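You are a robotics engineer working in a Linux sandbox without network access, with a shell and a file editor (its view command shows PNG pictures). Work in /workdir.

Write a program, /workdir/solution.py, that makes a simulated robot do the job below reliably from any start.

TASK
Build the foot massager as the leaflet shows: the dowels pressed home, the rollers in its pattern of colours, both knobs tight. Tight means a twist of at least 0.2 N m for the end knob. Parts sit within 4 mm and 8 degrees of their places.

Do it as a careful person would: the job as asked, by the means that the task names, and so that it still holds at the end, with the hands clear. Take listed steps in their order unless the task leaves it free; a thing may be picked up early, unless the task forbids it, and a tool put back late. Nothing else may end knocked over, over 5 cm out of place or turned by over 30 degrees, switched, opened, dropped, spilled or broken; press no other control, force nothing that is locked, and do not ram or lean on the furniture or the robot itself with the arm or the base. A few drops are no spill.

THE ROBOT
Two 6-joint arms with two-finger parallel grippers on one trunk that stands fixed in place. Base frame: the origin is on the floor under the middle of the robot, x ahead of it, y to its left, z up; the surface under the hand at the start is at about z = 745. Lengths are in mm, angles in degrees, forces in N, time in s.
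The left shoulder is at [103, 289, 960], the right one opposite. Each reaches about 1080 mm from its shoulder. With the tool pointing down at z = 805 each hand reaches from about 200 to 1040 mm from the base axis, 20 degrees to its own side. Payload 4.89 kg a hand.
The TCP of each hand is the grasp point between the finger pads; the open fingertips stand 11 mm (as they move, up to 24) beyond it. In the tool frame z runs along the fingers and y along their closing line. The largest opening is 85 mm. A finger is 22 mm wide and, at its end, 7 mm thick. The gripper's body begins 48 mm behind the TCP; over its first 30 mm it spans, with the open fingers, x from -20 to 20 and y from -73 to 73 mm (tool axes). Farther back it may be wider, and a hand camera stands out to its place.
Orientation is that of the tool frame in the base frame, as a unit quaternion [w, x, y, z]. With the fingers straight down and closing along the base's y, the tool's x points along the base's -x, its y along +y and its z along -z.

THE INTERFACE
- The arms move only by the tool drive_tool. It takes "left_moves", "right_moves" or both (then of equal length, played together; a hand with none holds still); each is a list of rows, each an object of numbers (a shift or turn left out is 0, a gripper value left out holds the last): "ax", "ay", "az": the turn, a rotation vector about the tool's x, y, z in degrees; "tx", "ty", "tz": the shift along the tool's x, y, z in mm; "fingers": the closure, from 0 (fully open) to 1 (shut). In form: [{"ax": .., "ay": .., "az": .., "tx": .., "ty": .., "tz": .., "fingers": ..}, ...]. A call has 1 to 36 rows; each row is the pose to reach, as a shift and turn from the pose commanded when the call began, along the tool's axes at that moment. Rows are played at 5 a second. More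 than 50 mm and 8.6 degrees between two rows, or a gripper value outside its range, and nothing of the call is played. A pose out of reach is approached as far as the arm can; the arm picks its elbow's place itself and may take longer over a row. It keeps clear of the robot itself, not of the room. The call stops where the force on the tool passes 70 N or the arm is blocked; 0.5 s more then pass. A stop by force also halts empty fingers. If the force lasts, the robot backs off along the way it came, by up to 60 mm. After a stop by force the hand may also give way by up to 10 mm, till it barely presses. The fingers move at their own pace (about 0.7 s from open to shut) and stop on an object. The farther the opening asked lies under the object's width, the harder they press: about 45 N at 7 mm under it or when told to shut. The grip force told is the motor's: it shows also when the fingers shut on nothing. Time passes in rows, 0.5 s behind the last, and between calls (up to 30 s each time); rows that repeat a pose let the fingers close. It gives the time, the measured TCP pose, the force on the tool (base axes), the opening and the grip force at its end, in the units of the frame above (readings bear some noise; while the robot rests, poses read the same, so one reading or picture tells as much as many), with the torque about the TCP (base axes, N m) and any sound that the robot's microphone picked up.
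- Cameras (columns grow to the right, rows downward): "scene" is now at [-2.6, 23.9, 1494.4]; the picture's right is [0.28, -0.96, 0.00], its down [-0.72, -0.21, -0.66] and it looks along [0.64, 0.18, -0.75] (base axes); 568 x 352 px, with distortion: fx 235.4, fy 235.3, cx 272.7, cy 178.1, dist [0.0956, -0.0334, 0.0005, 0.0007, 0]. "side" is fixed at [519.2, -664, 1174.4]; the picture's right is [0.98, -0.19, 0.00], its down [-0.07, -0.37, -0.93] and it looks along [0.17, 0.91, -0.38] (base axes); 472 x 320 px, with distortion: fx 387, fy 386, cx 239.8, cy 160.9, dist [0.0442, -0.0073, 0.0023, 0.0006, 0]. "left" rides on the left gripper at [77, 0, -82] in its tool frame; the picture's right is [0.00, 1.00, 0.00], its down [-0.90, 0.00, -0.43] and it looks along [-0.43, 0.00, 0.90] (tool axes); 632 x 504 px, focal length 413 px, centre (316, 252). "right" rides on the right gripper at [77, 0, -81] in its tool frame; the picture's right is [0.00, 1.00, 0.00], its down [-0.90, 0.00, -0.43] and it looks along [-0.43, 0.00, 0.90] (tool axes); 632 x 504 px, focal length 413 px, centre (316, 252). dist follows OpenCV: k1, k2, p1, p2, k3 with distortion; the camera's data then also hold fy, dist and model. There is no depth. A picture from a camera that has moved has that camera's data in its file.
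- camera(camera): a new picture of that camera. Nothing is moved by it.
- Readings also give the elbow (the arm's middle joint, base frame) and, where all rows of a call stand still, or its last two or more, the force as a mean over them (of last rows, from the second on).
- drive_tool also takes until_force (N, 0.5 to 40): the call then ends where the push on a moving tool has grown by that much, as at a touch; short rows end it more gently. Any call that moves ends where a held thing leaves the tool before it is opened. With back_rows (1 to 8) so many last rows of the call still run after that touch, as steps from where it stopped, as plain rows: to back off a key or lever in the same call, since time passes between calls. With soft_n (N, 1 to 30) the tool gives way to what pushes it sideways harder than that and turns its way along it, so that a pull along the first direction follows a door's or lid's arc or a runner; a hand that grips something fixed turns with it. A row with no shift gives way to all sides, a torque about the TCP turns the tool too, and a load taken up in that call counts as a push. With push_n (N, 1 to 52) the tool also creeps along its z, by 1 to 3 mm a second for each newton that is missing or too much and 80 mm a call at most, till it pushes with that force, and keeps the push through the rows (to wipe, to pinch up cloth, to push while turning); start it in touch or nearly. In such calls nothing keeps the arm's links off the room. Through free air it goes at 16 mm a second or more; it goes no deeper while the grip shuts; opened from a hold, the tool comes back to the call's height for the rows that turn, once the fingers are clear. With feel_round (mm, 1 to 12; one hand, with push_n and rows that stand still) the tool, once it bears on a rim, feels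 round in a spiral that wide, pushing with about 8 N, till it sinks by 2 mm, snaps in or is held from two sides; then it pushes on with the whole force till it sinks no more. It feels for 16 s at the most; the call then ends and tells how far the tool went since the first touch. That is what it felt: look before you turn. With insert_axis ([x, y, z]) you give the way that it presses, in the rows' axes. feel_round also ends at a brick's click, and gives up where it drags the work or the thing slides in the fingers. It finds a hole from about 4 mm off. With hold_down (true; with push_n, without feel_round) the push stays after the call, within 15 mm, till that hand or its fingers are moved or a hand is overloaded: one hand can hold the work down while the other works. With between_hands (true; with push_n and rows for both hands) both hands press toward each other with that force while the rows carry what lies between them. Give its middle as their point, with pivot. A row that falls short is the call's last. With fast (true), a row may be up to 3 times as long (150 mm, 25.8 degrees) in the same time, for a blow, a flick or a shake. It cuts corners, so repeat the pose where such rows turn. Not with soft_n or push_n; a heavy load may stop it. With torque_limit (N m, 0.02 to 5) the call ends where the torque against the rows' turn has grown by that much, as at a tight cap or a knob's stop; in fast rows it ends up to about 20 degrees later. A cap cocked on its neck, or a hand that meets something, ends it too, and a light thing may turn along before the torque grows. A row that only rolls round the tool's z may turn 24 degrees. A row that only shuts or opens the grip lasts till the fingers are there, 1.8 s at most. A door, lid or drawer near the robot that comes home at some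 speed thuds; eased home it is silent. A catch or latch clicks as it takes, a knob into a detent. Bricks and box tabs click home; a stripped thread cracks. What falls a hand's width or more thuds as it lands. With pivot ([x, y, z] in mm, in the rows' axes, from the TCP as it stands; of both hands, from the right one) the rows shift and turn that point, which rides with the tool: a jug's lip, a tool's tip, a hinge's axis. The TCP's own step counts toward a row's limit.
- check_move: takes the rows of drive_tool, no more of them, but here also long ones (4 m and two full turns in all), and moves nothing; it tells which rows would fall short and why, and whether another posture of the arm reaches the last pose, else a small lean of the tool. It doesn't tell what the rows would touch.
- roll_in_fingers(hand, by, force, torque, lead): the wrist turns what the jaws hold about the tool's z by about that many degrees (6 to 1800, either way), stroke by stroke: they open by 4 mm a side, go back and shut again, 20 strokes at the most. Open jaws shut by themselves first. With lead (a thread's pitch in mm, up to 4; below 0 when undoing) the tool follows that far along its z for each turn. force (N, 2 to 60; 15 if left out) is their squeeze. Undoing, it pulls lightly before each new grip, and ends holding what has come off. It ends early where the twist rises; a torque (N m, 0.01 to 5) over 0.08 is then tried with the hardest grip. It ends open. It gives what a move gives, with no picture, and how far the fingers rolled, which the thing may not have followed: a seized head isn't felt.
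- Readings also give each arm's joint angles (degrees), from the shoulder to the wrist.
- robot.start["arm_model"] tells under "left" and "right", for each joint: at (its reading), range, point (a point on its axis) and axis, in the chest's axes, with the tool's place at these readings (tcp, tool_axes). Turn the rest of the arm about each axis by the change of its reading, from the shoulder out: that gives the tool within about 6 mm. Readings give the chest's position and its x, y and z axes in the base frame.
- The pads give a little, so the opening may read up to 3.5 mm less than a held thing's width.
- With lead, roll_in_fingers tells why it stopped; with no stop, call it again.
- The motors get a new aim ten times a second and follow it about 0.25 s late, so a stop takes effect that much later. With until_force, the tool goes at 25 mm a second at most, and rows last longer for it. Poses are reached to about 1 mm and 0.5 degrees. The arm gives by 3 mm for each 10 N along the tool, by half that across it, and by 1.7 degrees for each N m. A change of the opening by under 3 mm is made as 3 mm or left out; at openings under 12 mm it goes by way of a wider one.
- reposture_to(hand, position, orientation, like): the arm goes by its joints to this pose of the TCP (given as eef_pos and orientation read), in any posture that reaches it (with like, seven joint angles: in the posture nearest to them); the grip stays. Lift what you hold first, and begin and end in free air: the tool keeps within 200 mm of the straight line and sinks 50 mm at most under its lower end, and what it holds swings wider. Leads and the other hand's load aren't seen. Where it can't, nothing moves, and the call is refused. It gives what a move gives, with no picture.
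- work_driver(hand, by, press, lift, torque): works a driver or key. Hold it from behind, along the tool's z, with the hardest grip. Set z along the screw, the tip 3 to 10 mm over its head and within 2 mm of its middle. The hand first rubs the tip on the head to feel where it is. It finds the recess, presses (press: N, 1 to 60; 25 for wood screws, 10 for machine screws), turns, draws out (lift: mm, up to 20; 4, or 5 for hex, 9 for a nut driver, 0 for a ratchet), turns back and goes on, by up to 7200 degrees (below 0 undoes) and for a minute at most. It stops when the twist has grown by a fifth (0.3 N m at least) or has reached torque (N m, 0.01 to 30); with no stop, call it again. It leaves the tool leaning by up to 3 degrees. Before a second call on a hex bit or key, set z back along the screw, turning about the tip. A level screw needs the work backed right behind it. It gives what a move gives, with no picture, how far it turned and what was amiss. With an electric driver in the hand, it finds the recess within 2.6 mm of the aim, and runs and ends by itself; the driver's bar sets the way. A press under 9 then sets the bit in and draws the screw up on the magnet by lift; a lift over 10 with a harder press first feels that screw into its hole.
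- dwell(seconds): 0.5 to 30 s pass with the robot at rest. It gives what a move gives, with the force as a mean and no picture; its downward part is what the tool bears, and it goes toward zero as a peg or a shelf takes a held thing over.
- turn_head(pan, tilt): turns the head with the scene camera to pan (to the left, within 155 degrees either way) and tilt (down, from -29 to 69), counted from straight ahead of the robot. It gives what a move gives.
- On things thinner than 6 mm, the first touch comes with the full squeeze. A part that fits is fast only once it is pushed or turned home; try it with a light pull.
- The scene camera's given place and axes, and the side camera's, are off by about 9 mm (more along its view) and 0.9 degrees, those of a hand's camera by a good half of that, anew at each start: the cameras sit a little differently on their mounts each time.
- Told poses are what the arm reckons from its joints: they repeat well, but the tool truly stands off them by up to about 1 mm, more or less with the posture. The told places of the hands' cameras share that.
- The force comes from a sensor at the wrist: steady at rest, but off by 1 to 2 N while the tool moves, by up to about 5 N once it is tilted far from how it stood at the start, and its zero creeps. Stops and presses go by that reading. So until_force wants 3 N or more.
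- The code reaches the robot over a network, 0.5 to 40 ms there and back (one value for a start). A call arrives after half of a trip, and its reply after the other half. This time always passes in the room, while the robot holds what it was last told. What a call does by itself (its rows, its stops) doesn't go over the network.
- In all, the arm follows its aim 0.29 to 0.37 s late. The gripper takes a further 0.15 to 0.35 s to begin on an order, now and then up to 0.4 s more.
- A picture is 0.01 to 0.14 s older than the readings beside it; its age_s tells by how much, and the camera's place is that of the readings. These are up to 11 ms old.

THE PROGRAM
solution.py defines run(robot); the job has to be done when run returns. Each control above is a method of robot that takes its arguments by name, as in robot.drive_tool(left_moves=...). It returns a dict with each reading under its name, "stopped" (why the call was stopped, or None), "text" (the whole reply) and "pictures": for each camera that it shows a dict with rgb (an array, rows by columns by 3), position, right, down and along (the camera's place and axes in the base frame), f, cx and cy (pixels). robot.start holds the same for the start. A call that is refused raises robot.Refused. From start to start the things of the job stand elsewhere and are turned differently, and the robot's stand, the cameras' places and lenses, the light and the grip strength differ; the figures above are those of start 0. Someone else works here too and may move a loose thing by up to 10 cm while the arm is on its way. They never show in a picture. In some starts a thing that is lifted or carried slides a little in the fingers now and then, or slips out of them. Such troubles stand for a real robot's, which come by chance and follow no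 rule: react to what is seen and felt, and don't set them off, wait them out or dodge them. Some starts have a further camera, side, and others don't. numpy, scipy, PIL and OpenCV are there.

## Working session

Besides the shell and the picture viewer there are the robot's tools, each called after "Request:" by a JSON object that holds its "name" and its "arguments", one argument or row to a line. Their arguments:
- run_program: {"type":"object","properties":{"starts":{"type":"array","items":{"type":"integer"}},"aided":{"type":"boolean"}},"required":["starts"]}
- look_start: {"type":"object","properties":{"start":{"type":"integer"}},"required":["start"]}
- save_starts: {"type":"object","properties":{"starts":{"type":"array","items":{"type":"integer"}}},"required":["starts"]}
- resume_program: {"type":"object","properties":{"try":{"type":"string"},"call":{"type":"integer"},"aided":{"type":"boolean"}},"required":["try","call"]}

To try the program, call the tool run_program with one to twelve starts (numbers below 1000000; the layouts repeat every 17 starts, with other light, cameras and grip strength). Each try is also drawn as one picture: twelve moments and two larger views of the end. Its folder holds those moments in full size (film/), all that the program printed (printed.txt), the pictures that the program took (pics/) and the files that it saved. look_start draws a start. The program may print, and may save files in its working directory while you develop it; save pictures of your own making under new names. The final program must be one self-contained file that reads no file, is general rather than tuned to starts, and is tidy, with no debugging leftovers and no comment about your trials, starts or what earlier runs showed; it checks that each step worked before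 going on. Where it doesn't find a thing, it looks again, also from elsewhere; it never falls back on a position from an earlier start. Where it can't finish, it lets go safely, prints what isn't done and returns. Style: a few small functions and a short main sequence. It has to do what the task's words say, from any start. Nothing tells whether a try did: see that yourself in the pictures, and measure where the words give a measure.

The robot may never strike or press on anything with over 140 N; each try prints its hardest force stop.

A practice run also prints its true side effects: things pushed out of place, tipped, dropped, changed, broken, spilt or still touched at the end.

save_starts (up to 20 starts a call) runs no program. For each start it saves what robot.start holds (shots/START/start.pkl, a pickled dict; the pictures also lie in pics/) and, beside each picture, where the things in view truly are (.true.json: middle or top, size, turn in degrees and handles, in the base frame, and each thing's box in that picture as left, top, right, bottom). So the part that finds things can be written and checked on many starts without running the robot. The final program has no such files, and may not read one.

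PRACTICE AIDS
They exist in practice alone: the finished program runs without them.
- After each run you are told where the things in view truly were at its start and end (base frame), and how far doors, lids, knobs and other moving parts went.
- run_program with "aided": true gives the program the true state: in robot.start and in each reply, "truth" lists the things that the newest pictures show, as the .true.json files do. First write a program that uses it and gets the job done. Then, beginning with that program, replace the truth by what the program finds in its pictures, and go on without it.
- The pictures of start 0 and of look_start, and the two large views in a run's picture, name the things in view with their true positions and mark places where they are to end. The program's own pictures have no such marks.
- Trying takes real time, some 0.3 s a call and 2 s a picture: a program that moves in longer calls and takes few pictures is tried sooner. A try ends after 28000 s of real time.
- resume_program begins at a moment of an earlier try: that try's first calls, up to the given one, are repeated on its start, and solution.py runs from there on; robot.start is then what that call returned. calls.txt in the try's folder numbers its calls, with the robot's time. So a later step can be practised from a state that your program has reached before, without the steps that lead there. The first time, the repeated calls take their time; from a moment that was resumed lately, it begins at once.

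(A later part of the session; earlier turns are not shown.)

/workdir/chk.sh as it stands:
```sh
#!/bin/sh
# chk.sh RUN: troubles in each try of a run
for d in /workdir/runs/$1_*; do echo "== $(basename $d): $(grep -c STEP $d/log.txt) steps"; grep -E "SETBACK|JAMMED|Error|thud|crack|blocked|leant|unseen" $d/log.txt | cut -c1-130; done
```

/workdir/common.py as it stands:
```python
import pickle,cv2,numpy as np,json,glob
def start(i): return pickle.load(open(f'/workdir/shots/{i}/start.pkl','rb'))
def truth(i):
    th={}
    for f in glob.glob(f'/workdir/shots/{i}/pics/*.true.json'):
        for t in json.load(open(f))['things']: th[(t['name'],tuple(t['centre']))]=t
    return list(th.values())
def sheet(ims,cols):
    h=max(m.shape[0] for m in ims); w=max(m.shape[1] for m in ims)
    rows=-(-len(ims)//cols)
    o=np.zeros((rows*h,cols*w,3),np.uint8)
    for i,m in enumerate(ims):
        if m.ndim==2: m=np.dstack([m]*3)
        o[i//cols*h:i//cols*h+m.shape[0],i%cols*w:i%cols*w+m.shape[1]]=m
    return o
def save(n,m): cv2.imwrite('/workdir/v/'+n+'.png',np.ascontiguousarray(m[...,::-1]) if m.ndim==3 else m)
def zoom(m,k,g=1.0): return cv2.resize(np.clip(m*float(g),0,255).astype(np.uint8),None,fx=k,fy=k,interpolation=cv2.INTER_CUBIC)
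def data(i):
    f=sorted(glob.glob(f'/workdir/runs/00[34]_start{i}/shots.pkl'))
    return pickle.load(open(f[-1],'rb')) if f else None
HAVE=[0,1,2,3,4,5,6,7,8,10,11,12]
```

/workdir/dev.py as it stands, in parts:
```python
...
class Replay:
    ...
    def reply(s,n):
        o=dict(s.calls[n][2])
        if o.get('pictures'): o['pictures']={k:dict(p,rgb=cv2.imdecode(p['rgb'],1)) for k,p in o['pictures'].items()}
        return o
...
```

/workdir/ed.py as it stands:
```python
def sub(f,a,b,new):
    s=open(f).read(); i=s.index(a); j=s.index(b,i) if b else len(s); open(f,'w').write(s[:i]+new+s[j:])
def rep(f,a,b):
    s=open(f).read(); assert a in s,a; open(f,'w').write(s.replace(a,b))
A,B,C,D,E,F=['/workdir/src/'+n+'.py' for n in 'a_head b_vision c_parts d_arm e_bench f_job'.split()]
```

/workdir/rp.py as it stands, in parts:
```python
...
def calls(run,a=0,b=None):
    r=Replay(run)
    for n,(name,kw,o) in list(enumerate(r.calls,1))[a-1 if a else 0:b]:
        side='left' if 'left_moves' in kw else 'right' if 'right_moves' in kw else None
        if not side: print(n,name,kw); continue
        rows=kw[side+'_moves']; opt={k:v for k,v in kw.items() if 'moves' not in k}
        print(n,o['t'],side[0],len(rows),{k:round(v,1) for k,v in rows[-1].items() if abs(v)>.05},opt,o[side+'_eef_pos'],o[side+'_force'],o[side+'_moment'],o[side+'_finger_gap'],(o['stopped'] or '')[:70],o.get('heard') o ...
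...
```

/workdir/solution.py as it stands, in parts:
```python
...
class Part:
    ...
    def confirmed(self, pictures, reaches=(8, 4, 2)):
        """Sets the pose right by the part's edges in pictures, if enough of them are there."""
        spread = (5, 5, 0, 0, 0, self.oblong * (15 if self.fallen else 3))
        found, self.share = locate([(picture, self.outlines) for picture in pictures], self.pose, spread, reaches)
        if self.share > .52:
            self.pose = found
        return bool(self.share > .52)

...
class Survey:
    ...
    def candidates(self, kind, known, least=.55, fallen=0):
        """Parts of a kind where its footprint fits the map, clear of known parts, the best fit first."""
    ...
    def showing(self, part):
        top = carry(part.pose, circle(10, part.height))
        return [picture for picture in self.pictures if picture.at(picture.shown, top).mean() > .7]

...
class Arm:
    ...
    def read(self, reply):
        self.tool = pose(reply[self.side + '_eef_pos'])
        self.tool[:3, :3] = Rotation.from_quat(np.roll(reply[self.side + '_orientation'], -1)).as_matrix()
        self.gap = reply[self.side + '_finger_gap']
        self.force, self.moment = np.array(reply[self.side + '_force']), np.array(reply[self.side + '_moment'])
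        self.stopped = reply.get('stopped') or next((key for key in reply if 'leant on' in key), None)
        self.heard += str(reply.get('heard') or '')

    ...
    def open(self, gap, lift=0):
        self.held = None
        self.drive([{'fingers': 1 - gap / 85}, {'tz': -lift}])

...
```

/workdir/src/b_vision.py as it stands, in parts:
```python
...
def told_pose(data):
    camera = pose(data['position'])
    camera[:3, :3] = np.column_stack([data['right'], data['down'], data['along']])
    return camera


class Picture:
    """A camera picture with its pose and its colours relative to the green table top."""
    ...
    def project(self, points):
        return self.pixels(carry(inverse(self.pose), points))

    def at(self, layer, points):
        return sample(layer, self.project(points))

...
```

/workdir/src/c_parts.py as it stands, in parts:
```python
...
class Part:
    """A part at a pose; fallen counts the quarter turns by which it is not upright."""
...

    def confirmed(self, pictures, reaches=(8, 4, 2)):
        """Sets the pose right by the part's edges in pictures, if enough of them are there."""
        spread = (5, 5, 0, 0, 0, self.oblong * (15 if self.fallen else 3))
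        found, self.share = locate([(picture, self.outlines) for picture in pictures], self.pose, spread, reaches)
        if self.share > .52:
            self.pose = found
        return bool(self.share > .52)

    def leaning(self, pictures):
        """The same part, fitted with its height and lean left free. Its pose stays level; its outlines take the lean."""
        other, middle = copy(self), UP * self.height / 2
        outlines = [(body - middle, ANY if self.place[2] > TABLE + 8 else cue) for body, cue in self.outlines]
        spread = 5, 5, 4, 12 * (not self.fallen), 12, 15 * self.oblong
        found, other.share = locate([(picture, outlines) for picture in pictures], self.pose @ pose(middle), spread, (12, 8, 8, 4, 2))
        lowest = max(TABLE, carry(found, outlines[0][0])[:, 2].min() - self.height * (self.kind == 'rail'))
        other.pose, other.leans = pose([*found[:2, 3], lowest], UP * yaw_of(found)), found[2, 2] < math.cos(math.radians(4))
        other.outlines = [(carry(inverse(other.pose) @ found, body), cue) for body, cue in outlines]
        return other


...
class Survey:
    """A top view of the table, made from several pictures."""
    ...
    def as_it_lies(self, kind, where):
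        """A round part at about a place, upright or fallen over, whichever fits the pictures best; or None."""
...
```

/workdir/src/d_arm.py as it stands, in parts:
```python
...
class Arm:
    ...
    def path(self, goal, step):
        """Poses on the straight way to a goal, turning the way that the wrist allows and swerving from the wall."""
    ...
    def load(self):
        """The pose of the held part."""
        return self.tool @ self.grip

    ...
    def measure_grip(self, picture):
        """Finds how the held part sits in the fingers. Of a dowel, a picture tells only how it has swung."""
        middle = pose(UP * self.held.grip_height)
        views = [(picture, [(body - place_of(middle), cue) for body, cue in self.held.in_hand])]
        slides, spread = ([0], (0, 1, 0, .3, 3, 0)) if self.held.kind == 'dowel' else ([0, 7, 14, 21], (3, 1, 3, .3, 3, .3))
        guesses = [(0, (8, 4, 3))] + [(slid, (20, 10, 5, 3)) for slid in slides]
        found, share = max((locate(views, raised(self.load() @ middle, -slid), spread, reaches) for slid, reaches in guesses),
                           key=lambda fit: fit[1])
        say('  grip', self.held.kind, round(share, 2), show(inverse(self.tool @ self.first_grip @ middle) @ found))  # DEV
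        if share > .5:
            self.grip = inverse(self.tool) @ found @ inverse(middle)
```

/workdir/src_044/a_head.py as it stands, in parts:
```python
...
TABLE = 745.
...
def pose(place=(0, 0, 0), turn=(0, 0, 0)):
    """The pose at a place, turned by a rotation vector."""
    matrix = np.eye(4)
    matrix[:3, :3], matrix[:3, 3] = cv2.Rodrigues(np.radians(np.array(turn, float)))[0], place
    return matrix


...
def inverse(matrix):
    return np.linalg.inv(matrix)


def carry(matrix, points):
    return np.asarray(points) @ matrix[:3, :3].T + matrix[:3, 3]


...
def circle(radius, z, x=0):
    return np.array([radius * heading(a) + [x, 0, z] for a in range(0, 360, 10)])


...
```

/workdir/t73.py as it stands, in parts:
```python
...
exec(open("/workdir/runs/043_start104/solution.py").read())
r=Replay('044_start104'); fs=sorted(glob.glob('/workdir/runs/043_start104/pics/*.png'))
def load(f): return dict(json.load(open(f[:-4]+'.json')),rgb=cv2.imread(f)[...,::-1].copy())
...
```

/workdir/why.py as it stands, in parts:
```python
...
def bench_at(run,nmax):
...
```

Request:
{"name": "run_program", "arguments": {
  "starts": [204,205,206,207,208,209,210,211]
}}

```text
start 204: the program ran to its end; ended at 1130 s after 583 calls; force stops 0; side effects: none; picture: runs/048_start204/film.png
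truly, at the start (base frame, mm): massager frame middle [680.0, 165.0, 827.0], turned -90.0 degrees; ribbed roller middle [554.0, 96.0, 765.0], turned -57.0 degrees; ribbed roller middle [883.0, 184.0, 765.0], turned -158.0 degrees; ribbed roller middle [618.0, -5.0, 765.0], turned -3.0 degrees; brown studded roller middle [608.0, 498.0, 760.0], turned -134.0 degrees; red studded roller middle [513.0, 244.0, 760.0], turned 142.0 degrees; brown studded roller middle [592.0, -176.0, 760.0], turned 179.0 degrees; red studded roller middle [895.0, -115.0, 760.0], turned 80.0 degrees; red studded roller middle [588.0, 334.0, 760.0], turned 95.0 degrees; brown studded roller middle [639.0, -114.0, 760.0], turned 4.0 degrees; red studded roller middle [552.0, -93.0, 760.0], turned -72.0 degrees; brown studded roller middle [788.0, 448.0, 760.0], turned -118.0 degrees; ribbed roller middle [675.0, 421.0, 765.0], turned -11.0 degrees; ribbed roller middle [705.0, -34.0, 765.0], turned -117.0 degrees; ribbed roller middle [751.0, 176.0, 765.0], turned -105.0 degrees; side rail middle [815.0, 245.0, 753.0], turned -90.0 degrees
truly, at the end (base frame, mm): massager frame middle [689.0, 168.0, 827.0], turned -90.0 degrees; ribbed roller middle [689.0, 249.0, 781.0], turned -108.0 degrees; ribbed roller middle [690.0, 249.0, 861.0], turned 140.0 degrees; ribbed roller middle [689.0, 87.0, 781.0], turned -38.0 degrees; brown studded roller middle [689.0, 141.0, 866.0], turned 120.0 degrees; red studded roller middle [689.0, 141.0, 776.0], turned 79.0 degrees; brown studded roller middle [690.0, 141.0, 806.0], turned -179.0 degrees; red studded roller middle [690.0, 195.0, 866.0], turned 108.0 degrees; red studded roller middle [689.0, 195.0, 806.0], turned 55.0 degrees; brown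 studded roller middle [689.0, 195.0, 776.0], turned -14.0 degrees; red studded roller middle [690.0, 141.0, 836.0], turned -107.0 degrees; brown studded roller middle [690.0, 194.0, 836.0], turned 162.0 degrees; ribbed roller middle [689.0, 87.0, 821.0], turned -84.0 degrees; ribbed roller middle [689.0, 249.0, 821.0], turned -137.0 degrees; ribbed roller middle [689.0, 87.0, 861.0], turned -33.0 degrees; side rail middle [690.0, 168.0, 891.0], turned -90.0 degrees

start 205: the program ran to its end; ended at 1077 s after 575 calls; force stops 0; side effects: none; picture: runs/048_start205/film.png
truly, at the start (base frame, mm): massager frame middle [673.0, -333.0, 827.0], turned -135.0 degrees; ribbed roller middle [501.0, -399.0, 765.0], turned 156.0 degrees; ribbed roller middle [991.0, -174.0, 765.0], turned -24.0 degrees; ribbed roller middle [748.0, -352.0, 765.0], turned 35.0 degrees; brown studded roller middle [908.0, -102.0, 760.0], turned 21.0 degrees; red studded roller middle [753.0, -174.0, 760.0], turned -93.0 degrees; brown studded roller middle [573.0, -239.0, 760.0], turned -79.0 degrees; red studded roller middle [552.0, -500.0, 760.0], turned 59.0 degrees; red studded roller middle [822.0, -297.0, 760.0], turned -31.0 degrees; brown studded roller middle [382.0, -511.0, 760.0], turned -164.0 degrees; red studded roller middle [351.0, -594.0, 760.0], turned -101.0 degrees; brown studded roller middle [658.0, -224.0, 760.0], turned 32.0 degrees; ribbed roller middle [904.0, -208.0, 765.0], turned 129.0 degrees; ribbed roller middle [395.0, -431.0, 765.0], turned -30.0 degrees; ribbed roller middle [489.0, -617.0, 765.0], turned -35.0 degrees; side rail middle [911.0, -345.0, 753.0], turned -140.0 degrees
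truly, at the end (base frame, mm): massager frame middle [674.0, -335.0, 827.0], turned -135.0 degrees; ribbed roller middle [732.0, -278.0, 781.0], turned 177.0 degrees; ribbed roller middle [616.0, -392.0, 861.0], turned -24.0 degrees; ribbed roller middle [616.0, -392.0, 821.0], turned -63.0 degrees; brown studded roller middle [655.0, -354.0, 866.0], turned 23.0 degrees; red studded roller middle [693.0, -316.0, 806.0], turned -96.0 degrees; brown studded roller middle [655.0, -354.0, 806.0], turned -66.0 degrees; red studded roller middle [655.0, -354.0, 836.0], turned 106.0 degrees; red studded roller middle [655.0, -355.0, 776.0], turned -40.0 degrees; brown studded roller middle [693.0, -316.0, 836.0], turned -87.0 degrees; red studded roller middle [693.0, -315.0, 866.0], turned -56.0 degrees; brown studded roller middle [693.0, -316.0, 776.0], turned 35.0 degrees; ribbed roller middle [732.0, -278.0, 821.0], turned 124.0 degrees; ribbed roller middle [732.0, -278.0, 861.0], turned 19.0 degrees; ribbed roller middle [616.0, -393.0, 781.0], turned 38.0 degrees; side rail middle [674.0, -335.0, 891.0], turned -135.0 degrees

start 206: the program ran to its end; ended at 1188 s after 669 calls; force stops 0; side effects: none; picture: runs/048_start206/film.png
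truly, at the start (base frame, mm): massager frame middle [781.0, 204.0, 827.0], turned -89.0 degrees; ribbed roller middle [659.0, 349.0, 765.0], turned 117.0 degrees; ribbed roller middle [715.0, 603.0, 765.0], turned -2.0 degrees; ribbed roller middle [843.0, -49.0, 765.0], turned -134.0 degrees; brown studded roller middle [714.0, 540.0, 760.0], turned 81.0 degrees; red studded roller middle [828.0, 435.0, 760.0], turned 114.0 degrees; brown studded roller middle [928.0, 125.0, 760.0], turned -41.0 degrees; red studded roller middle [709.0, 4.0, 760.0], turned 168.0 degrees; red studded roller middle [755.0, 414.0, 760.0], turned -148.0 degrees; brown studded roller middle [730.0, -142.0, 760.0], turned -152.0 degrees; red studded roller middle [673.0, 200.0, 760.0], turned 44.0 degrees; brown studded roller middle [632.0, 460.0, 760.0], turned -13.0 degrees; ribbed roller middle [829.0, 529.0, 765.0], turned 136.0 degrees; ribbed roller middle [674.0, 136.0, 765.0], turned -178.0 degrees; ribbed roller middle [638.0, 13.0, 765.0], turned 98.0 degrees; side rail middle [908.0, 282.0, 753.0], turned 59.0 degrees
truly, at the end (base frame, mm): massager frame middle [785.0, 206.0, 827.0], turned -87.0 degrees; ribbed roller middle [789.0, 125.0, 781.0], turned 53.0 degrees; ribbed roller middle [789.0, 125.0, 861.0], turned -169.0 degrees; ribbed roller middle [782.0, 287.0, 861.0], turned -162.0 degrees; brown studded roller middle [784.0, 233.0, 836.0], turned 59.0 degrees; red studded roller middle [784.0, 233.0, 806.0], turned 158.0 degrees; brown studded roller middle [787.0, 180.0, 866.0], turned -53.0 degrees; red studded roller middle [787.0, 180.0, 836.0], turned 129.0 degrees; red studded roller middle [784.0, 233.0, 866.0], turned 162.0 degrees; brown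 studded roller middle [787.0, 179.0, 806.0], turned -172.0 degrees; red studded roller middle [787.0, 179.0, 776.0], turned 46.0 degrees; brown studded roller middle [784.0, 233.0, 776.0], turned -79.0 degrees; ribbed roller middle [789.0, 125.0, 821.0], turned 6.0 degrees; ribbed roller middle [781.0, 287.0, 781.0], turned 124.0 degrees; ribbed roller middle [782.0, 287.0, 821.0], turned 78.0 degrees; side rail middle [785.0, 206.0, 891.0], turned -87.0 degrees
Setback: the fingers missed a red part
Setback: a red part slipped out of the fingers

start 207: the program ran to its end; ended at 1204 s after 641 calls; force stops 0; side effects: none; picture: runs/048_start207/film.png
truly, at the start (base frame, mm): massager frame middle [755.0, 146.0, 827.0], turned -93.0 degrees; ribbed roller middle [766.0, 306.0, 765.0], turned -163.0 degrees; ribbed roller middle [846.0, 282.0, 765.0], turned -105.0 degrees; ribbed roller middle [725.0, -32.0, 765.0], turned -123.0 degrees; brown studded roller middle [759.0, 399.0, 760.0], turned 57.0 degrees; red studded roller middle [628.0, -36.0, 760.0], turned 74.0 degrees; brown studded roller middle [938.0, -15.0, 760.0], turned -18.0 degrees; red studded roller middle [645.0, -124.0, 760.0], turned 105.0 degrees; red studded roller middle [985.0, 150.0, 760.0], turned -100.0 degrees; brown studded roller middle [789.0, -155.0, 760.0], turned 162.0 degrees; red studded roller middle [723.0, -129.0, 760.0], turned -152.0 degrees; brown studded roller middle [743.0, 522.0, 760.0], turned -55.0 degrees; ribbed roller middle [687.0, 314.0, 765.0], turned -45.0 degrees; ribbed roller middle [660.0, 242.0, 765.0], turned 114.0 degrees; ribbed roller middle [797.0, -6.0, 765.0], turned -180.0 degrees; side rail middle [915.0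, 195.0, 753.0], turned -90.0 degrees
truly, at the end (base frame, mm): massager frame middle [762.0, 145.0, 827.0], turned -91.0 degrees; ribbed roller middle [763.0, 226.0, 861.0], turned 100.0 degrees; ribbed roller middle [761.0, 64.0, 781.0], turned -167.0 degrees; ribbed roller middle [761.0, 64.0, 821.0], turned -158.0 degrees; brown studded roller middle [762.0, 172.0, 776.0], turned 37.0 degrees; red studded roller middle [762.0, 119.0, 776.0], turned 62.0 degrees; brown studded roller middle [763.0, 172.0, 836.0], turned 18.0 degrees; red studded roller middle [763.0, 172.0, 806.0], turned 93.0 degrees; red studded roller middle [763.0, 172.0, 866.0], turned -146.0 degrees; brown studded roller middle [762.0, 118.0, 806.0], turned -161.0 degrees; red studded roller middle [762.0, 118.0, 836.0], turned -105.0 degrees; brown studded roller middle [762.0, 119.0, 866.0], turned 89.0 degrees; ribbed roller middle [763.0, 226.0, 821.0], turned -107.0 degrees; ribbed roller middle [763.0, 226.0, 781.0], turned 81.0 degrees; ribbed roller middle [761.0, 65.0, 861.0], turned 129.0 degrees; side rail middle [762.0, 145.0, 891.0], turned -90.0 degrees
Setback: the fingers missed a ribbed part

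start 208: the program ran to its end; ended at 1163 s after 608 calls; force stops 0; side effects: none; picture: runs/048_start208/film.png
truly, at the start (base frame, mm): massager frame middle [780.0, 115.0, 827.0], turned -90.0 degrees; ribbed roller middle [694.0, 307.0, 765.0], turned 61.0 degrees; ribbed roller middle [816.0, 391.0, 765.0], turned -178.0 degrees; ribbed roller middle [875.0, 49.0, 765.0], turned -178.0 degrees; brown studded roller middle [791.0, 472.0, 760.0], turned -125.0 degrees; red studded roller middle [845.0, 110.0, 760.0], turned -98.0 degrees; brown studded roller middle [637.0, -88.0, 760.0], turned -99.0 degrees; red studded roller middle [955.0, -129.0, 760.0], turned -25.0 degrees; red studded roller middle [686.0, 83.0, 760.0], turned -72.0 degrees; brown studded roller middle [887.0, -22.0, 760.0], turned -114.0 degrees; red studded roller middle [633.0, 177.0, 760.0], turned 147.0 degrees; brown studded roller middle [704.0, 175.0, 760.0], turned -96.0 degrees; ribbed roller middle [898.0, 370.0, 765.0], turned 66.0 degrees; ribbed roller middle [725.0, -142.0, 765.0], turned 160.0 degrees; ribbed roller middle [780.0, 277.0, 765.0], turned -72.0 degrees; side rail middle [920.0, 196.0, 753.0], turned -90.0 degrees
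truly, at the end (base frame, mm): massager frame middle [783.0, 115.0, 827.0], turned -90.0 degrees; ribbed roller middle [783.0, 33.0, 781.0], turned 2.0 degrees; ribbed roller middle [784.0, 195.0, 861.0], turned 100.0 degrees; ribbed roller middle [783.0, 34.0, 861.0], turned 123.0 degrees; brown studded roller middle [783.0, 87.0, 866.0], turned 88.0 degrees; red studded roller middle [784.0, 88.0, 836.0], turned 51.0 degrees; brown studded roller middle [783.0, 88.0, 806.0], turned -119.0 degrees; red studded roller middle [784.0, 142.0, 866.0], turned 22.0 degrees; red studded roller middle [784.0, 88.0, 776.0], turned -98.0 degrees; brown studded roller middle [784.0, 142.0, 836.0], turned -79.0 degrees; red studded roller middle [784.0, 142.0, 806.0], turned 127.0 degrees; brown studded roller middle [783.0, 142.0, 776.0], turned -120.0 degrees; ribbed roller middle [783.0, 195.0, 821.0], turned 9.0 degrees; ribbed roller middle [784.0, 34.0, 821.0], turned 136.0 degrees; ribbed roller middle [783.0, 195.0, 781.0], turned -110.0 degrees; side rail middle [783.0, 114.0, 891.0], turned -89.0 degrees

start 209: the program ran to its end; ended at 1432 s after 737 calls; force stops 0; side effects: none; picture: runs/048_start209/film.png
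truly, at the start (base frame, mm): massager frame middle [716.0, 205.0, 827.0], turned -91.0 degrees; ribbed roller middle [677.0, 419.0, 765.0], turned -65.0 degrees; ribbed roller middle [949.0, 462.0, 765.0], turned 104.0 degrees; ribbed roller middle [581.0, 166.0, 765.0], turned 100.0 degrees; brown studded roller middle [586.0, 342.0, 760.0], turned 149.0 degrees; red studded roller middle [662.0, 541.0, 760.0], turned -30.0 degrees; brown studded roller middle [606.0, -112.0, 760.0], turned 77.0 degrees; red studded roller middle [881.0, -85.0, 760.0], turned -27.0 degrees; red studded roller middle [643.0, 124.0, 760.0], turned 97.0 degrees; brown studded roller middle [834.0, -171.0, 760.0], turned 117.0 degrees; red studded roller middle [683.0, -115.0, 760.0], turned -131.0 degrees; brown studded roller middle [576.0, -37.0, 760.0], turned -2.0 degrees; ribbed roller middle [863.0, 403.0, 765.0], turned 13.0 degrees; ribbed roller middle [652.0, 43.0, 765.0], turned 18.0 degrees; ribbed roller middle [996.0, -114.0, 765.0], turned 52.0 degrees; side rail middle [879.0, 137.0, 753.0], turned -102.0 degrees
truly, at the end (base frame, mm): massager frame middle [719.0, 203.0, 827.0], turned -93.0 degrees; ribbed roller middle [723.0, 284.0, 821.0], turned -13.0 degrees; ribbed roller middle [723.0, 284.0, 861.0], turned 131.0 degrees; ribbed roller middle [723.0, 284.0, 781.0], turned 168.0 degrees; brown studded roller middle [720.0, 230.0, 776.0], turned 99.0 degrees; red studded roller middle [719.0, 230.0, 866.0], turned -169.0 degrees; brown studded roller middle [720.0, 230.0, 836.0], turned 55.0 degrees; red studded roller middle [717.0, 176.0, 836.0], turned 26.0 degrees; red studded roller middle [718.0, 176.0, 776.0], turned 57.0 degrees; brown studded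 roller middle [717.0, 176.0, 866.0], turned 161.0 degrees; red studded roller middle [720.0, 230.0, 806.0], turned -157.0 degrees; brown studded roller middle [717.0, 176.0, 806.0], turned -22.0 degrees; ribbed roller middle [716.0, 122.0, 821.0], turned -78.0 degrees; ribbed roller middle [715.0, 121.0, 781.0], turned -33.0 degrees; ribbed roller middle [716.0, 122.0, 861.0], turned 96.0 degrees; side rail middle [719.0, 203.0, 891.0], turned 88.0 degrees
Setback: the fingers missed a knob

start 210: the program ran to its end; ended at 1088 s after 587 calls; force stops 0; side effects: none; picture: runs/048_start210/film.png
truly, at the start (base frame, mm): massager frame middle [797.0, 170.0, 827.0], turned -79.0 degrees; ribbed roller middle [666.0, 396.0, 765.0], turned 161.0 degrees; ribbed roller middle [891.0, 96.0, 765.0], turned -89.0 degrees; ribbed roller middle [609.0, -89.0, 765.0], turned -21.0 degrees; brown studded roller middle [857.0, 486.0, 760.0], turned -128.0 degrees; red studded roller middle [707.0, 294.0, 760.0], turned 111.0 degrees; brown studded roller middle [727.0, -157.0, 760.0], turned -173.0 degrees; red studded roller middle [753.0, -6.0, 760.0], turned -161.0 degrees; red studded roller middle [729.0, 497.0, 760.0], turned 140.0 degrees; brown studded roller middle [928.0, -152.0, 760.0], turned -180.0 degrees; red studded roller middle [818.0, -110.0, 760.0], turned 34.0 degrees; brown studded roller middle [657.0, 99.0, 760.0], turned -158.0 degrees; ribbed roller middle [929.0, 378.0, 765.0], turned -95.0 degrees; ribbed roller middle [821.0, -32.0, 765.0], turned -159.0 degrees; ribbed roller middle [648.0, -189.0, 765.0], turned 42.0 degrees; side rail middle [963.0, 181.0, 753.0], turned 90.0 degrees
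truly, at the end (base frame, mm): massager frame middle [798.0, 167.0, 827.0], turned -79.0 degrees; ribbed roller middle [782.0, 246.0, 781.0], turned 95.0 degrees; ribbed roller middle [813.0, 87.0, 861.0], turned -166.0 degrees; ribbed roller middle [813.0, 87.0, 781.0], turned -33.0 degrees; brown studded roller middle [793.0, 193.0, 836.0], turned -118.0 degrees; red studded roller middle [803.0, 140.0, 776.0], turned 69.0 degrees; brown studded roller middle [803.0, 141.0, 806.0], turned -173.0 degrees; red studded roller middle [793.0, 193.0, 806.0], turned -176.0 degrees; red studded roller middle [803.0, 141.0, 836.0], turned 28.0 degrees; brown studded roller middle [803.0, 141.0, 866.0], turned -122.0 degrees; red studded roller middle [793.0, 194.0, 866.0], turned 31.0 degrees; brown studded roller middle [793.0, 193.0, 776.0], turned -169.0 degrees; ribbed roller middle [782.0, 246.0, 821.0], turned -146.0 degrees; ribbed roller middle [782.0, 246.0, 861.0], turned -177.0 degrees; ribbed roller middle [813.0, 87.0, 821.0], turned 28.0 degrees; side rail middle [798.0, 167.0, 891.0], turned 101.0 degrees

start 211: the program ran to its end; ended at 1238 s after 634 calls; force stops 0; side effects: none; picture: runs/048_start211/film.png
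truly, at the start (base frame, mm): massager frame middle [766.0, 89.0, 827.0], turned -98.0 degrees; ribbed roller middle [894.0, 254.0, 765.0], turned 168.0 degrees; ribbed roller middle [953.0, 339.0, 765.0], turned -158.0 degrees; ribbed roller middle [989.0, -200.0, 765.0], turned 30.0 degrees; brown studded roller middle [810.0, 273.0, 760.0], turned -42.0 degrees; red studded roller middle [831.0, 389.0, 760.0], turned -146.0 degrees; brown studded roller middle [662.0, -173.0, 760.0], turned 27.0 degrees; red studded roller middle [730.0, -132.0, 760.0], turned 170.0 degrees; red studded roller middle [724.0, 484.0, 760.0], turned 159.0 degrees; brown studded roller middle [758.0, -268.0, 760.0], turned 150.0 degrees; red studded roller middle [675.0, 29.0, 760.0], turned -150.0 degrees; brown studded roller middle [670.0, 249.0, 760.0], turned -10.0 degrees; ribbed roller middle [732.0, 337.0, 765.0], turned -131.0 degrees; ribbed roller middle [847.0, -73.0, 765.0], turned -163.0 degrees; ribbed roller middle [662.0, 178.0, 765.0], turned -22.0 degrees; side rail middle [886.0, 97.0, 753.0], turned 82.0 degrees
truly, at the end (base frame, mm): massager frame middle [766.0, 87.0, 827.0], turned -98.0 degrees; ribbed roller middle [777.0, 167.0, 821.0], turned 121.0 degrees; ribbed roller middle [777.0, 167.0, 861.0], turned 132.0 degrees; ribbed roller middle [755.0, 6.0, 861.0], turned 66.0 degrees; brown studded roller middle [770.0, 113.0, 776.0], turned -110.0 degrees; red studded roller middle [763.0, 59.0, 836.0], turned -14.0 degrees; brown studded roller middle [771.0, 113.0, 836.0], turned 2.0 degrees; red studded roller middle [771.0, 113.0, 806.0], turned -134.0 degrees; red studded roller middle [771.0, 113.0, 866.0], turned 32.0 degrees; brown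 studded roller middle [763.0, 60.0, 866.0], turned -158.0 degrees; red studded roller middle [763.0, 60.0, 776.0], turned 172.0 degrees; brown studded roller middle [763.0, 60.0, 806.0], turned -108.0 degrees; ribbed roller middle [755.0, 6.0, 781.0], turned 146.0 degrees; ribbed roller middle [755.0, 6.0, 821.0], turned -124.0 degrees; ribbed roller middle [777.0, 167.0, 781.0], turned -88.0 degrees; side rail middle [766.0, 86.0, 891.0], turned 82.0 degrees
Setback: the fingers missed a red part
```

```bash
cd /workdir; ./chk.sh 048; sed -n '/STEP knob/,$p' runs/048_start209/log.txt | cut -c1-150 | head -70
```

```text
== 048_start204: 19 steps
== 048_start205: 19 steps
== 048_start206: 19 steps
  JAMMED [ 0.2  0.7 -4.8]
SETBACK 200 the fingers missed a red part
SETBACK 238 a red part slipped out of the fingers
== 048_start207: 19 steps
SETBACK 299 the fingers missed a ribbed part
== 048_start208: 19 steps
== 048_start209: 19 steps
   ! 611 1153 drive_tool thud 
SETBACK 614 the fingers missed a knob
== 048_start210: 19 steps
== 048_start211: 19 steps
SETBACK 240 the fingers missed a red part
STEP knob [ 81.   0. 154.] call 469 t 821.9
 cost inf
 relay 0 28.0 0.0 18.17551113696578 14.147012708317625
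 pick knob 0 [781.5  156.03 745.  ] left [-150.  -21.]
  seen 0.91 [1.92 1.12 0.  ]
  gap 28.8 [-0.2 -0.2  0.  -0.1  0.1 -0.1]
  down knob [605.4 149.6 745.1  -0.4  -0.  -14.9] [ 0.8 -0.4  1.9]
 pick knob 0 [605.44 149.63 745.  ] left [-15.  -0.]
  seen 0.96 [ 0.41 -0.03  0.  ]
  gap 28.8 [ 0.1  0.1 -0.6  0.1  0.  -0.2]
  grip knob 1.0 [-1.   0.   1.5 -0.  -0.1  0. ]
  frame 1.0 [-0.7  0.5  0.4  0. ] truth None
 put [-0. -0.] at [713.99 283.27 898.18]
  try True [-0.1  0.4  9.8 -0.  -0.5 -0.2] z 163.0 [-0.7 -0.1  0.4]
  turn 160 [714.8 283.7 934.7] 160 [1.8 3.  2.3] [0.25 0.09 0.04] 28.8 False
  frame 0.97 [ 0.7 -0.7 -0.8  0.1] truth None
  on 0.93 [ 0.1 -0.7  9.   0.   0.  -0. ]
  turn -160 [714.8 283.8 936.8] -159 [ 0.6 -0.4 -0.1] [ 0.06  0.09 -0.01] 39.6 False
  turn 320 [715.  283.6 929.8] 160 [-1.4  0.1 10.1] [0.06 0.19 0.04] 28.8 False
  turn -320 [715.  283.5 930. ] -160 [ 0.   0.  -0.4] [0.01 0.03 0.01] 39.6 False
  turn 320 [714.8 283.8 928. ] 160 [-1.4 -2.6  9.7] [-0.2   0.07  0.02] 28.8 False
  turn -320 [714.8 284.3 927.9] -160 [-0.1  0.1 -0.5] [0.   0.   0.01] 39.6 False
  turn 320 [713.9 283.3 926.8] 160 [-3.  -2.1 10. ] [0.07 0.35 0.03] 28.4 False
  turn -320 [714.7 284.2 926.7] -160 [ 0.  -0.2  0. ] [ 0.04  0.02 -0.01] 40.3 False
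  turn 320 [714.2 283.1 925.7] 160 [-0.9 -1.4 10. ] [0.12 0.13 0.04] 28.8 False
  turn -320 [713.9 283.6 925.9] -160 [ 0.2  0.2 -0.2] [-0.01  0.04  0.  ] 40.7 False
  turn 320 [715.2 283.8 924.5] 160 [-2.9  0.2  9.9] [-0.03  0.03  0.03] 28.8 False
  turn -321 [714.8 284.  924.9] -160 [ 0.1 -0.4 -0.8] [0.07 0.02 0.01] 39.6 False
  turn 320 [714.8 283.6 923.9] 160 [-1.2  0.1 10.3] [0.09 0.19 0.04] 28.4 False
  turn -320 [714.6 283.9 924.1] -160 [ 0.2  0.  -0.6] [0.02 0.04 0.  ] 40.3 False
   ! 537 992 drive_tool None stopped in row 12 (left hand): the torque grew by the amount asked; the commanded pose is now the measured one
  turn 320 [715.5 284.  925. ] -76 [ 0.5 -0.7  0.6] [ 0.1   0.09 -0.28] 28.4 True
  turn 77 [715.3 284.  930.2] 0 [ 0.1 -0.5 -0.3] [ 0.08  0.02 -0.01] 40.3 False
   ! 543 1004 drive_tool None stopped in row 11 (left hand): the torque grew by the amount asked; the commanded pose is now the measured one
  turn 28 [715.4 283.7 924.9] 7 [ 0.9 -1.4  0.1] [ 0.11  0.08 -0.14] 28.8 True
  frame 0.72 [ 0.1  0.6  1.  -0.5] truth None
  on 0.95 [-0.1  0.1  1.2  0.   0.   0. ]
STEP knob [-81.   0. 154.] call 547 t 1009.3
 cost 33.0
 pick knob 2 [643.08 227.78 745.  ] left [-135.   50.]
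  seen 1.0 [ 2.76 -0.2   0.  ]
  gap 28.8 [ 0.4  0.6 -0.5  0.4 -0.4 -0.1]
  down knob [610.3 250.2 745.4   0.2  -0.5   0.3] [1.5 0.3 2.5]
 cost inf
 relay 0 28.0 0.0 0.1583870190122212 31.85636068885485
 pick knob 1 [610.34 250.15 745.  ] left [ 0. -0.]
  seen 0.74 [1.02 0.95 0.  ]
  gap 29.2 [ 0.2  0.1 -0.3  0.  -0.  -0.2]
  down knob [605.7  49.8 745.2   0.1  -0.2 -45.3] [-0.1 -0.5 -0.2]
 pick knob 1 [605.74  49.8  745.  ] right [-45.  50.]
  seen 0.61 [-5.57 -1.47  0.  ]
  gap 28.8 [-0.9 -0.1 -0.1  0.3  0.2 -0.2]
  down knob [607.9  51.8 745.8   0.1  -0.   30.5] [ 0.4 -0.5  2.7]
 cost 24.0
 pick knob 0 [607.93  51.85 745.  ] right [31. -0.]
  seen 0.57 [1.22 0.63 0.  ]
  gap 28.4 [ 0.3  0.1  0.1 -0.3 -0.1  0. ]
  grip knob 1.0 [-2.7 -0.1  9.1 -0.  -0.1  0. ]
  frame 0.72 [-0.7  1.3  1.4  0.1] truth None
 put [29. -0.] at [711.9  121.38 899.77]
  try True [-0.3 -0.  11.2 -0.3 -0.2  0. ] z 166.0 [-0.6 -1.5  2.2]
  turn 159 [713.7 122.4 929.9] 160 [-0.5 -0.5  3.4] [ 0.23 -0.01  0.  ] 28.4 False
  frame 1.0 [ 1.5 -2.4 -1.3  0.1] truth None
  on 0.86 [ 0.8 -0.6 15.6  0.   0.  -0. ]
  turn -161 [714.3 122.9 937.7] -160 [-0.4 -1.2  1.1] [ 0.16 -0.03  0.01] 40.0 False
  turn 320 [715.  121.9 931.9] 160 [ 0.2 -3.   9. ] [ 0.01 -0.05  0.01] 28.8 False
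   ! 611 1153 drive_tool thud 
  turn -320 [714.3 122.7 931.4] -160 [-0.7 -0.8  1. ] [ 0.09 -0.07 -0.01] 40.3 False
SETBACK 614 the fingers missed a knob
  planks [(array([712.77, 203.35, 744.71]), np.float64(0.65))]
```

```bash
cd /workdir; sed -n '/STEP knob/,$p' runs/048_start209/log.txt | cut -c1-150 | sed -n '71,92p'; cat > t86.py <<'EOF'
# t86.py RUN a b x y: crops round a place in all hand pictures between two calls
from dev import *
run,a,b=sys.argv[1],int(sys.argv[2]),int(sys.argv[3]); r=Replay(run); P=np.array([[float(sys.argv[4]),float(sys.argv[5]),755]]); ims=[]
for n in range(a,min(b,len(r.calls))):
    if r.calls[n][0]=='camera':
        (k,d),=r.reply(n)['pictures'].items(); p=Picture(d,told_pose(d)); u=p.project(P)[0]
        if k!='scene' and 20<u[0]<612 and 20<u[1]<484:
            c=zoom(cv2.getRectSubPix(d['rgb'],(80,80),tuple(map(float,u))),3,1.6); cv2.putText(c,str(n+1),(2,14),0,.5,(255,255,0)); ims.append(c)
save('a',sheet(ims[:15],5))
EOF
python3 t86.py 048_start209 0 36 643 228; cp v/a.png v/b.png; python3 t86.py 048_start209 545 600 643 228; python3 -c "
from common import *
a,b=cv2.imread('v/b.png'),cv2.imread('v/a.png'); save('a',np.vstack([a,b])[...,::-1])"
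```

```text
  strays [(array([819.,   6., 745.]), 1, 0.6), (array([819.,   6., 745.]), 1, 0.6), (array([819.,   6., 745.]), 1, 0.6), (array([820.,   5., 745.]), 1
  survey {'stand': 1, 'knob': 1}
  frame 0.71 [-0.8 -0.   1.3  0. ] truth None
  on 0.1 [ 0.4 -0.6  6.8  0.   0.  -0. ]
 cost inf
 relay 270 22.000000000000004 9.68 35.40896505295771 35.44646469243936
 pick knob 1 [818.7    6.43 745.  ] right [27. -7.]
  seen 0.6 [ 1.4 -0.9  0. ]
  gap 23.8 [ 0.1  0.9 -0.5  0.1  0.1 -0.2]
  down knob [ 755.  -199.6  744.9    0.4    0.3   -0.2] [-0.6 -0.5  2.4]
 pick knob 1 [ 754.97 -199.62  745.  ] right [90. 50.]
  seen 0.96 [ 0.85 -1.27  0.  ]
  gap 28.8 [-0.6 -1.1 -0.1 -0.2 -0.1 -0. ]
  down knob [ 708.5 -200.1  745.9   -0.    -0.    -0.4] [ 0.8 -0.4  2.5]
 cost 40.0
 pick knob 0 [ 708.5  -200.11  745.  ] right [15. -0.]
  seen 0.99 [-1.36 -0.56  0.  ]
  gap 28.8 [ 0.1  0.2 -0.5 -0.2  0.3  0.1]
  grip knob 1.0 [-0.8  0.   2.3 -0.  -0.1  0. ]
  frame 0.66 [-0.1  0.4 -0.1 -0.1] truth None
 put [29. -0.] at [711.38 121.52 899.9 ]
  try True [ 0.3 -0.   8.4 -0.1  0.1 -0. ] z 163.3 [-0.8 -0.9  2.1]
```

View /workdir/v/a.png

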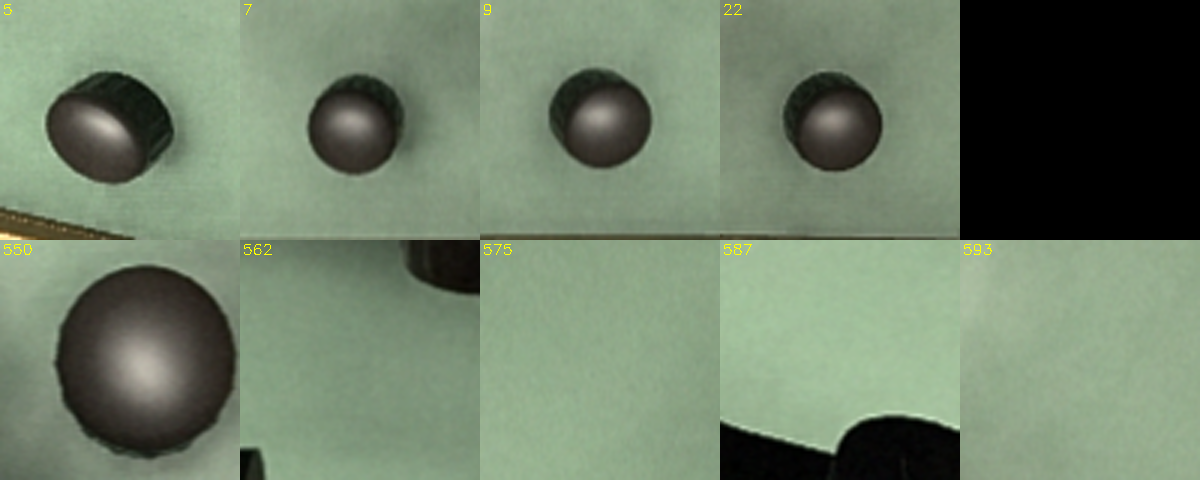

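```bash
cd /workdir; python3 t86.py 048_start209 570 600 608 52; cat > t87.py <<'EOF'
from t83 import *
import t83
run=sys.argv[1]
r=Replay(run)
src=open(f'/workdir/runs/{run}/solution.py').read()
from why import bench_at
g,r,b=bench_at(run,40)
ch=b.map
for p in b.parts:
    if p.kind=='knob':
        print(p.place,p.fallen,p.share)
        for q in g['ways_to_rest']('knob',g['pose'](p.place)):
            ok=q.confirmed(ch.showing(q),(8,4,2) if not q.fallen else (8,4,2,2)); print('   ',q.fallen,round(q.share,2),(q.place-p.place).round(1),end=';')
        print()
        for f in g['Survey'].candidates(ch,'knob',[]):
            if np.linalg.norm(f.place-p.place)<12: print('cand',f.place-p.place)
EOF
timeout 400 python3 t87.py 048_start209
```

```text
[643.08 227.78 745.  ] 2 0.8530805687203792
    0 0.76 [ 1.3 -0.8  0. ];    1 0.48 [0. 0. 0.];    1 0.44 [0. 0. 0.];    1 0.53 [ 0.3 -0.3  0. ];    1 0.53 [ 0.2 -0.4  0. ];    1 0.44 [0. 0. 0.];    1 0.58 [-1.5  1.6  0. ];    1 0.45 [0. 0. 0.];    1 0.42 [0. 0. 0.];    1 0.51 [0. 0. 0.];    1 0.5 [0. 0. 0.];    1 0.54 [ 0.7 -0.2  0. ];    1 0.55 [0.2 0.3 0. ];    2 0.85 [-0.  0.  0.];
cand [ 1.92 -0.28  0.  ]
[781.5  156.03 745.  ] 0 0.7003610108303249
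    0 0.68 [-1.   1.7  0. ];    1 0.51 [0. 0. 0.];    1 0.48 [0. 0. 0.];    1 0.49 [0. 0. 0.];    1 0.52 [0. 0. 0.];    1 0.5 [0. 0. 0.];    1 0.52 [0. 0. 0.];    1 0.49 [0. 0. 0.];    1 0.43 [0. 0. 0.];    1 0.51 [0. 0. 0.];    1 0.46 [0. 0. 0.];    1 0.5 [0. 0. 0.];    1 0.49 [0. 0. 0.];    2 0.65 [-1.8  0.2  0. ];
cand [1.   1.47 0.  ]
```

View /workdir/v/a.png

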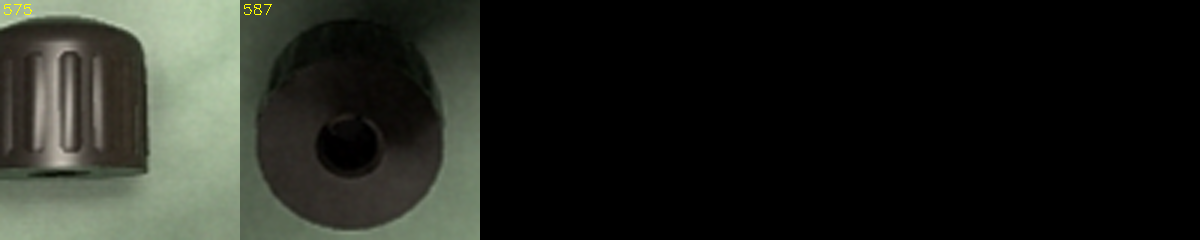

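```bash
cd /workdir; cat > t88.py <<'EOF'
from dev import *
import re,os
def ratio(p,T,h=22):
    mid,ring=(np.median(p.at(p.light,carry(T,circle(r,h)))) for r in (2,9)); return mid/ring
for d in sorted(glob.glob('runs/0[234][0-9]_*')):
    if not os.path.exists(d+'/log.txt') or int(d[5:8]) not in (26,28,31,47,48): continue
    ks=re.findall(r'pick knob \d \[ *([-\d.]+) +([-\d.]+)',open(d+'/log.txt').read())
    if not ks: continue
    fs=sorted([f for f in glob.glob(d+'/pics/*.png') if 'left' in f[-10:] or 'right' in f[-10:]],key=lambda f:int(os.path.basename(f).split('_')[0]))
    out=[]
    for k in ks[:2]:
        P=np.array([float(k[0]),float(k[1]),745]); R=[]
        for f in fs[2:14]+fs[-14:]:
            j=json.load(open(f[:-4]+'.json')); c=carry(inverse(told_pose(j)),[P])[0]; u=c[:2]/c[2]*j['f']+[316,252]
            if not(c[2]>0 and 30<u[0]<600 and 30<u[1]<400): continue
            p=Picture(dict(j,rgb=cv2.imread(f)[...,::-1]),told_pose(j)); q=Part('knob',pose(P))
            if q.confirmed([p],(16,8,4,2)) and q.share>.7: R.append(ratio(p,q.pose))
        out.append(f'{len(R)}: min {min(R):.2f} med {np.median(R):.2f}' if R else '-')
    print(d[5:],out,flush=True)
r=Replay('048_start209'); j=r.reply(586)['pictures']['right']; p=Picture(j,told_pose(j))
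for fallen in 0,2:
    q=Part('knob',pose((608,52,745)),fallen); q.confirmed([p],(16,8,4,2)); print(fallen,q.share,ratio(p,q.pose))
EOF
timeout 500 python3 t88.py
```

```text
031_start41 ['2: min 1.51 med 1.53', '2: min 1.18 med 1.20']
031_start44 ['5: min 0.94 med 1.12', '8: min 1.16 med 1.53']
031_start45 ['5: min 0.85 med 1.85', '6: min 1.04 med 1.36']
031_start47 ['5: min 1.16 med 1.24', '11: min 0.85 med 1.01']
031_start48 ['7: min 1.16 med 1.36', '5: min 1.58 med 1.71']
031_start52 ['10: min 0.80 med 0.92', '3: min 1.88 med 1.99']
047_start104 ['5: min 0.94 med 1.14', '7: min 1.08 med 1.49']
047_start105 ['5: min 0.92 med 1.46', '11: min 0.93 med 1.03']
047_start203 ['12: min 0.86 med 1.00', '13: min 0.96 med 1.22']
047_start220 ['12: min 0.88 med 1.05', '14: min 1.05 med 1.27']
048_start204 ['7: min 1.20 med 1.65', '3: min 0.91 med 1.51']
048_start205 ['13: min 0.80 med 0.92', '9: min 0.85 med 1.44']
048_start206 ['8: min 1.10 med 1.27', '8: min 1.33 med 1.48']
048_start207 ['5: min 0.76 med 1.53', '12: min 1.11 med 1.27']
048_start208 ['5: min 0.99 med 1.09', '10: min 0.91 med 0.96']
048_start209 ['8: min 1.10 med 1.21', '-']
048_start210 ['7: min 0.75 med 1.34', '11: min 0.89 med 1.20']
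048_start211 ['3: min 1.18 med 1.40', '4: min 0.87 med 1.10']
0 0.5679012345679012 0.13200377
2 0.8795180722891566 0.120249204
```

```bash
cd /workdir; cat > e18.py <<'EOF'
from ed import *
rep(C,'''    def confirmed(self, pictures''','''    def wrong_way_up(self, pictures, where):
        """A knob's outline is much the same either way up, but only its underside has a hole."""
        if self.kind != 'knob' or self.fallen == 1 or not pictures:
            return False
        middle, ring = (np.median([picture.at(picture.light, carry(where, circle(radius, self.height))) for picture in pictures],
                                  axis=(1, 2)) for radius in (2, 9))
        return np.median(middle - .6 * ring) * (1 if self.fallen else -1) > 0

    def confirmed(self, pictures''')
rep(C,"""spread, reaches)
        if self.share > .52:""","""spread, reaches)
        self.share *= not self.wrong_way_up(pictures, found)
        if self.share > .52:""")
rep(C,"""        lowest = max(TABLE,""","""        other.share *= not self.wrong_way_up(pictures, found @ pose(-middle))
        lowest = max(TABLE,""")
EOF
python3 e18.py; cat > t89.py <<'EOF'
from dev import *
from why import bench_at
import dev
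g,r,b=bench_at('048_start209',40)
ch=b.map; S=Survey([Picture(p.data,p.pose) for p in ch.pictures],b.table,b.middle)
for p,q in zip(S.pictures,ch.pictures): p.shown=q.shown
for p in b.parts:
    if p.kind=='knob': q=S.as_it_lies('knob',p.pose); print(q.place,q.fallen,q.share)
j=r.__class__('048_start209').reply(586)['pictures']['right']; p=Picture(j,told_pose(j))
for fallen in 0,2:
    q=Part('knob',pose((608,52,745)),fallen); print(fallen,q.confirmed([p],(16,8,4,2)),q.share,q.leaning([p]).share)
EOF
timeout 500 python3 t89.py; sed -n '/STEP red/,/SETBACK 238/p' runs/048_start206/log.txt | cut -c1-140 | grep -n -B6 -A6 -E "JAMMED|SETBACK"
```

```text
[644.41 226.95 745.  ] 0 0.7605633802816901
[780.47 157.76 745.  ] 0 0.678714859437751
0 False 0.0 0.0
2 True 0.8795180722891566 0.9642857142857143
11-  on 0.89 [ 0.2 -0.4  0.1  0.   0.  -0. ]
12-STEP red [27.  0. 46.] call 195 t 295.1
13- cost 23.0
14- pick red 0 [753.76 413.82 745.  ] left [15. -0.]
15-  seen 0.81 [ 0.06 -0.1   0.  ]
16-  gap 0.0 [-0.2  0.4 -0.5  0.1 -0.1 -0.3]
17:SETBACK 200 the fingers missed a red part
18-  planks [(array([907.36, 283.17, 744.07]), np.float64(0.32)), (array([780.81, 204.91, 744.89]), np.float64(0.85))]
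19-  survey {'rail': 1, 'stand': 1, 'ribbed': 6, 'red': 3, 'brown': 3, 'knob': 2}
20-  frame 0.81 [ 0.3 -0.2  0.5 -0. ] truth None
21-  on 0.16 [-0.7 -0.5  0.1  0.   0.  -0. ]
22- cost 36.0
23- pick red 0 [708.48   4.46 745.  ] left [-30.   7.]
24-  seen 0.67 [-0.17  0.17  0.  ]
25-  gap 38.0 [-0.6  0.  -0.2  0.1  0.1  0.1]
26-   ! 238 369 drive_tool None stopped in row 4 (left hand): the held thing left the tool; the commanded pose is now the measured one
27:SETBACK 238 a red part slipped out of the fingers
28-STEP red [-27.   0.  76.] call 320 t 507.2
29- cost 15.0
30- pick red 0 [690.27 -18.63 745.  ] left [-30.  -0.]
31-  seen 0.86 [0.03 0.34 0.  ]
32-  gap 38.8 [-0.  -0.2  0.4 -0.1  0.1 -0.1]
33-  grip red 0.85 [ 1.2  0.1 -1.2 -0.   0.1 -0. ]
```

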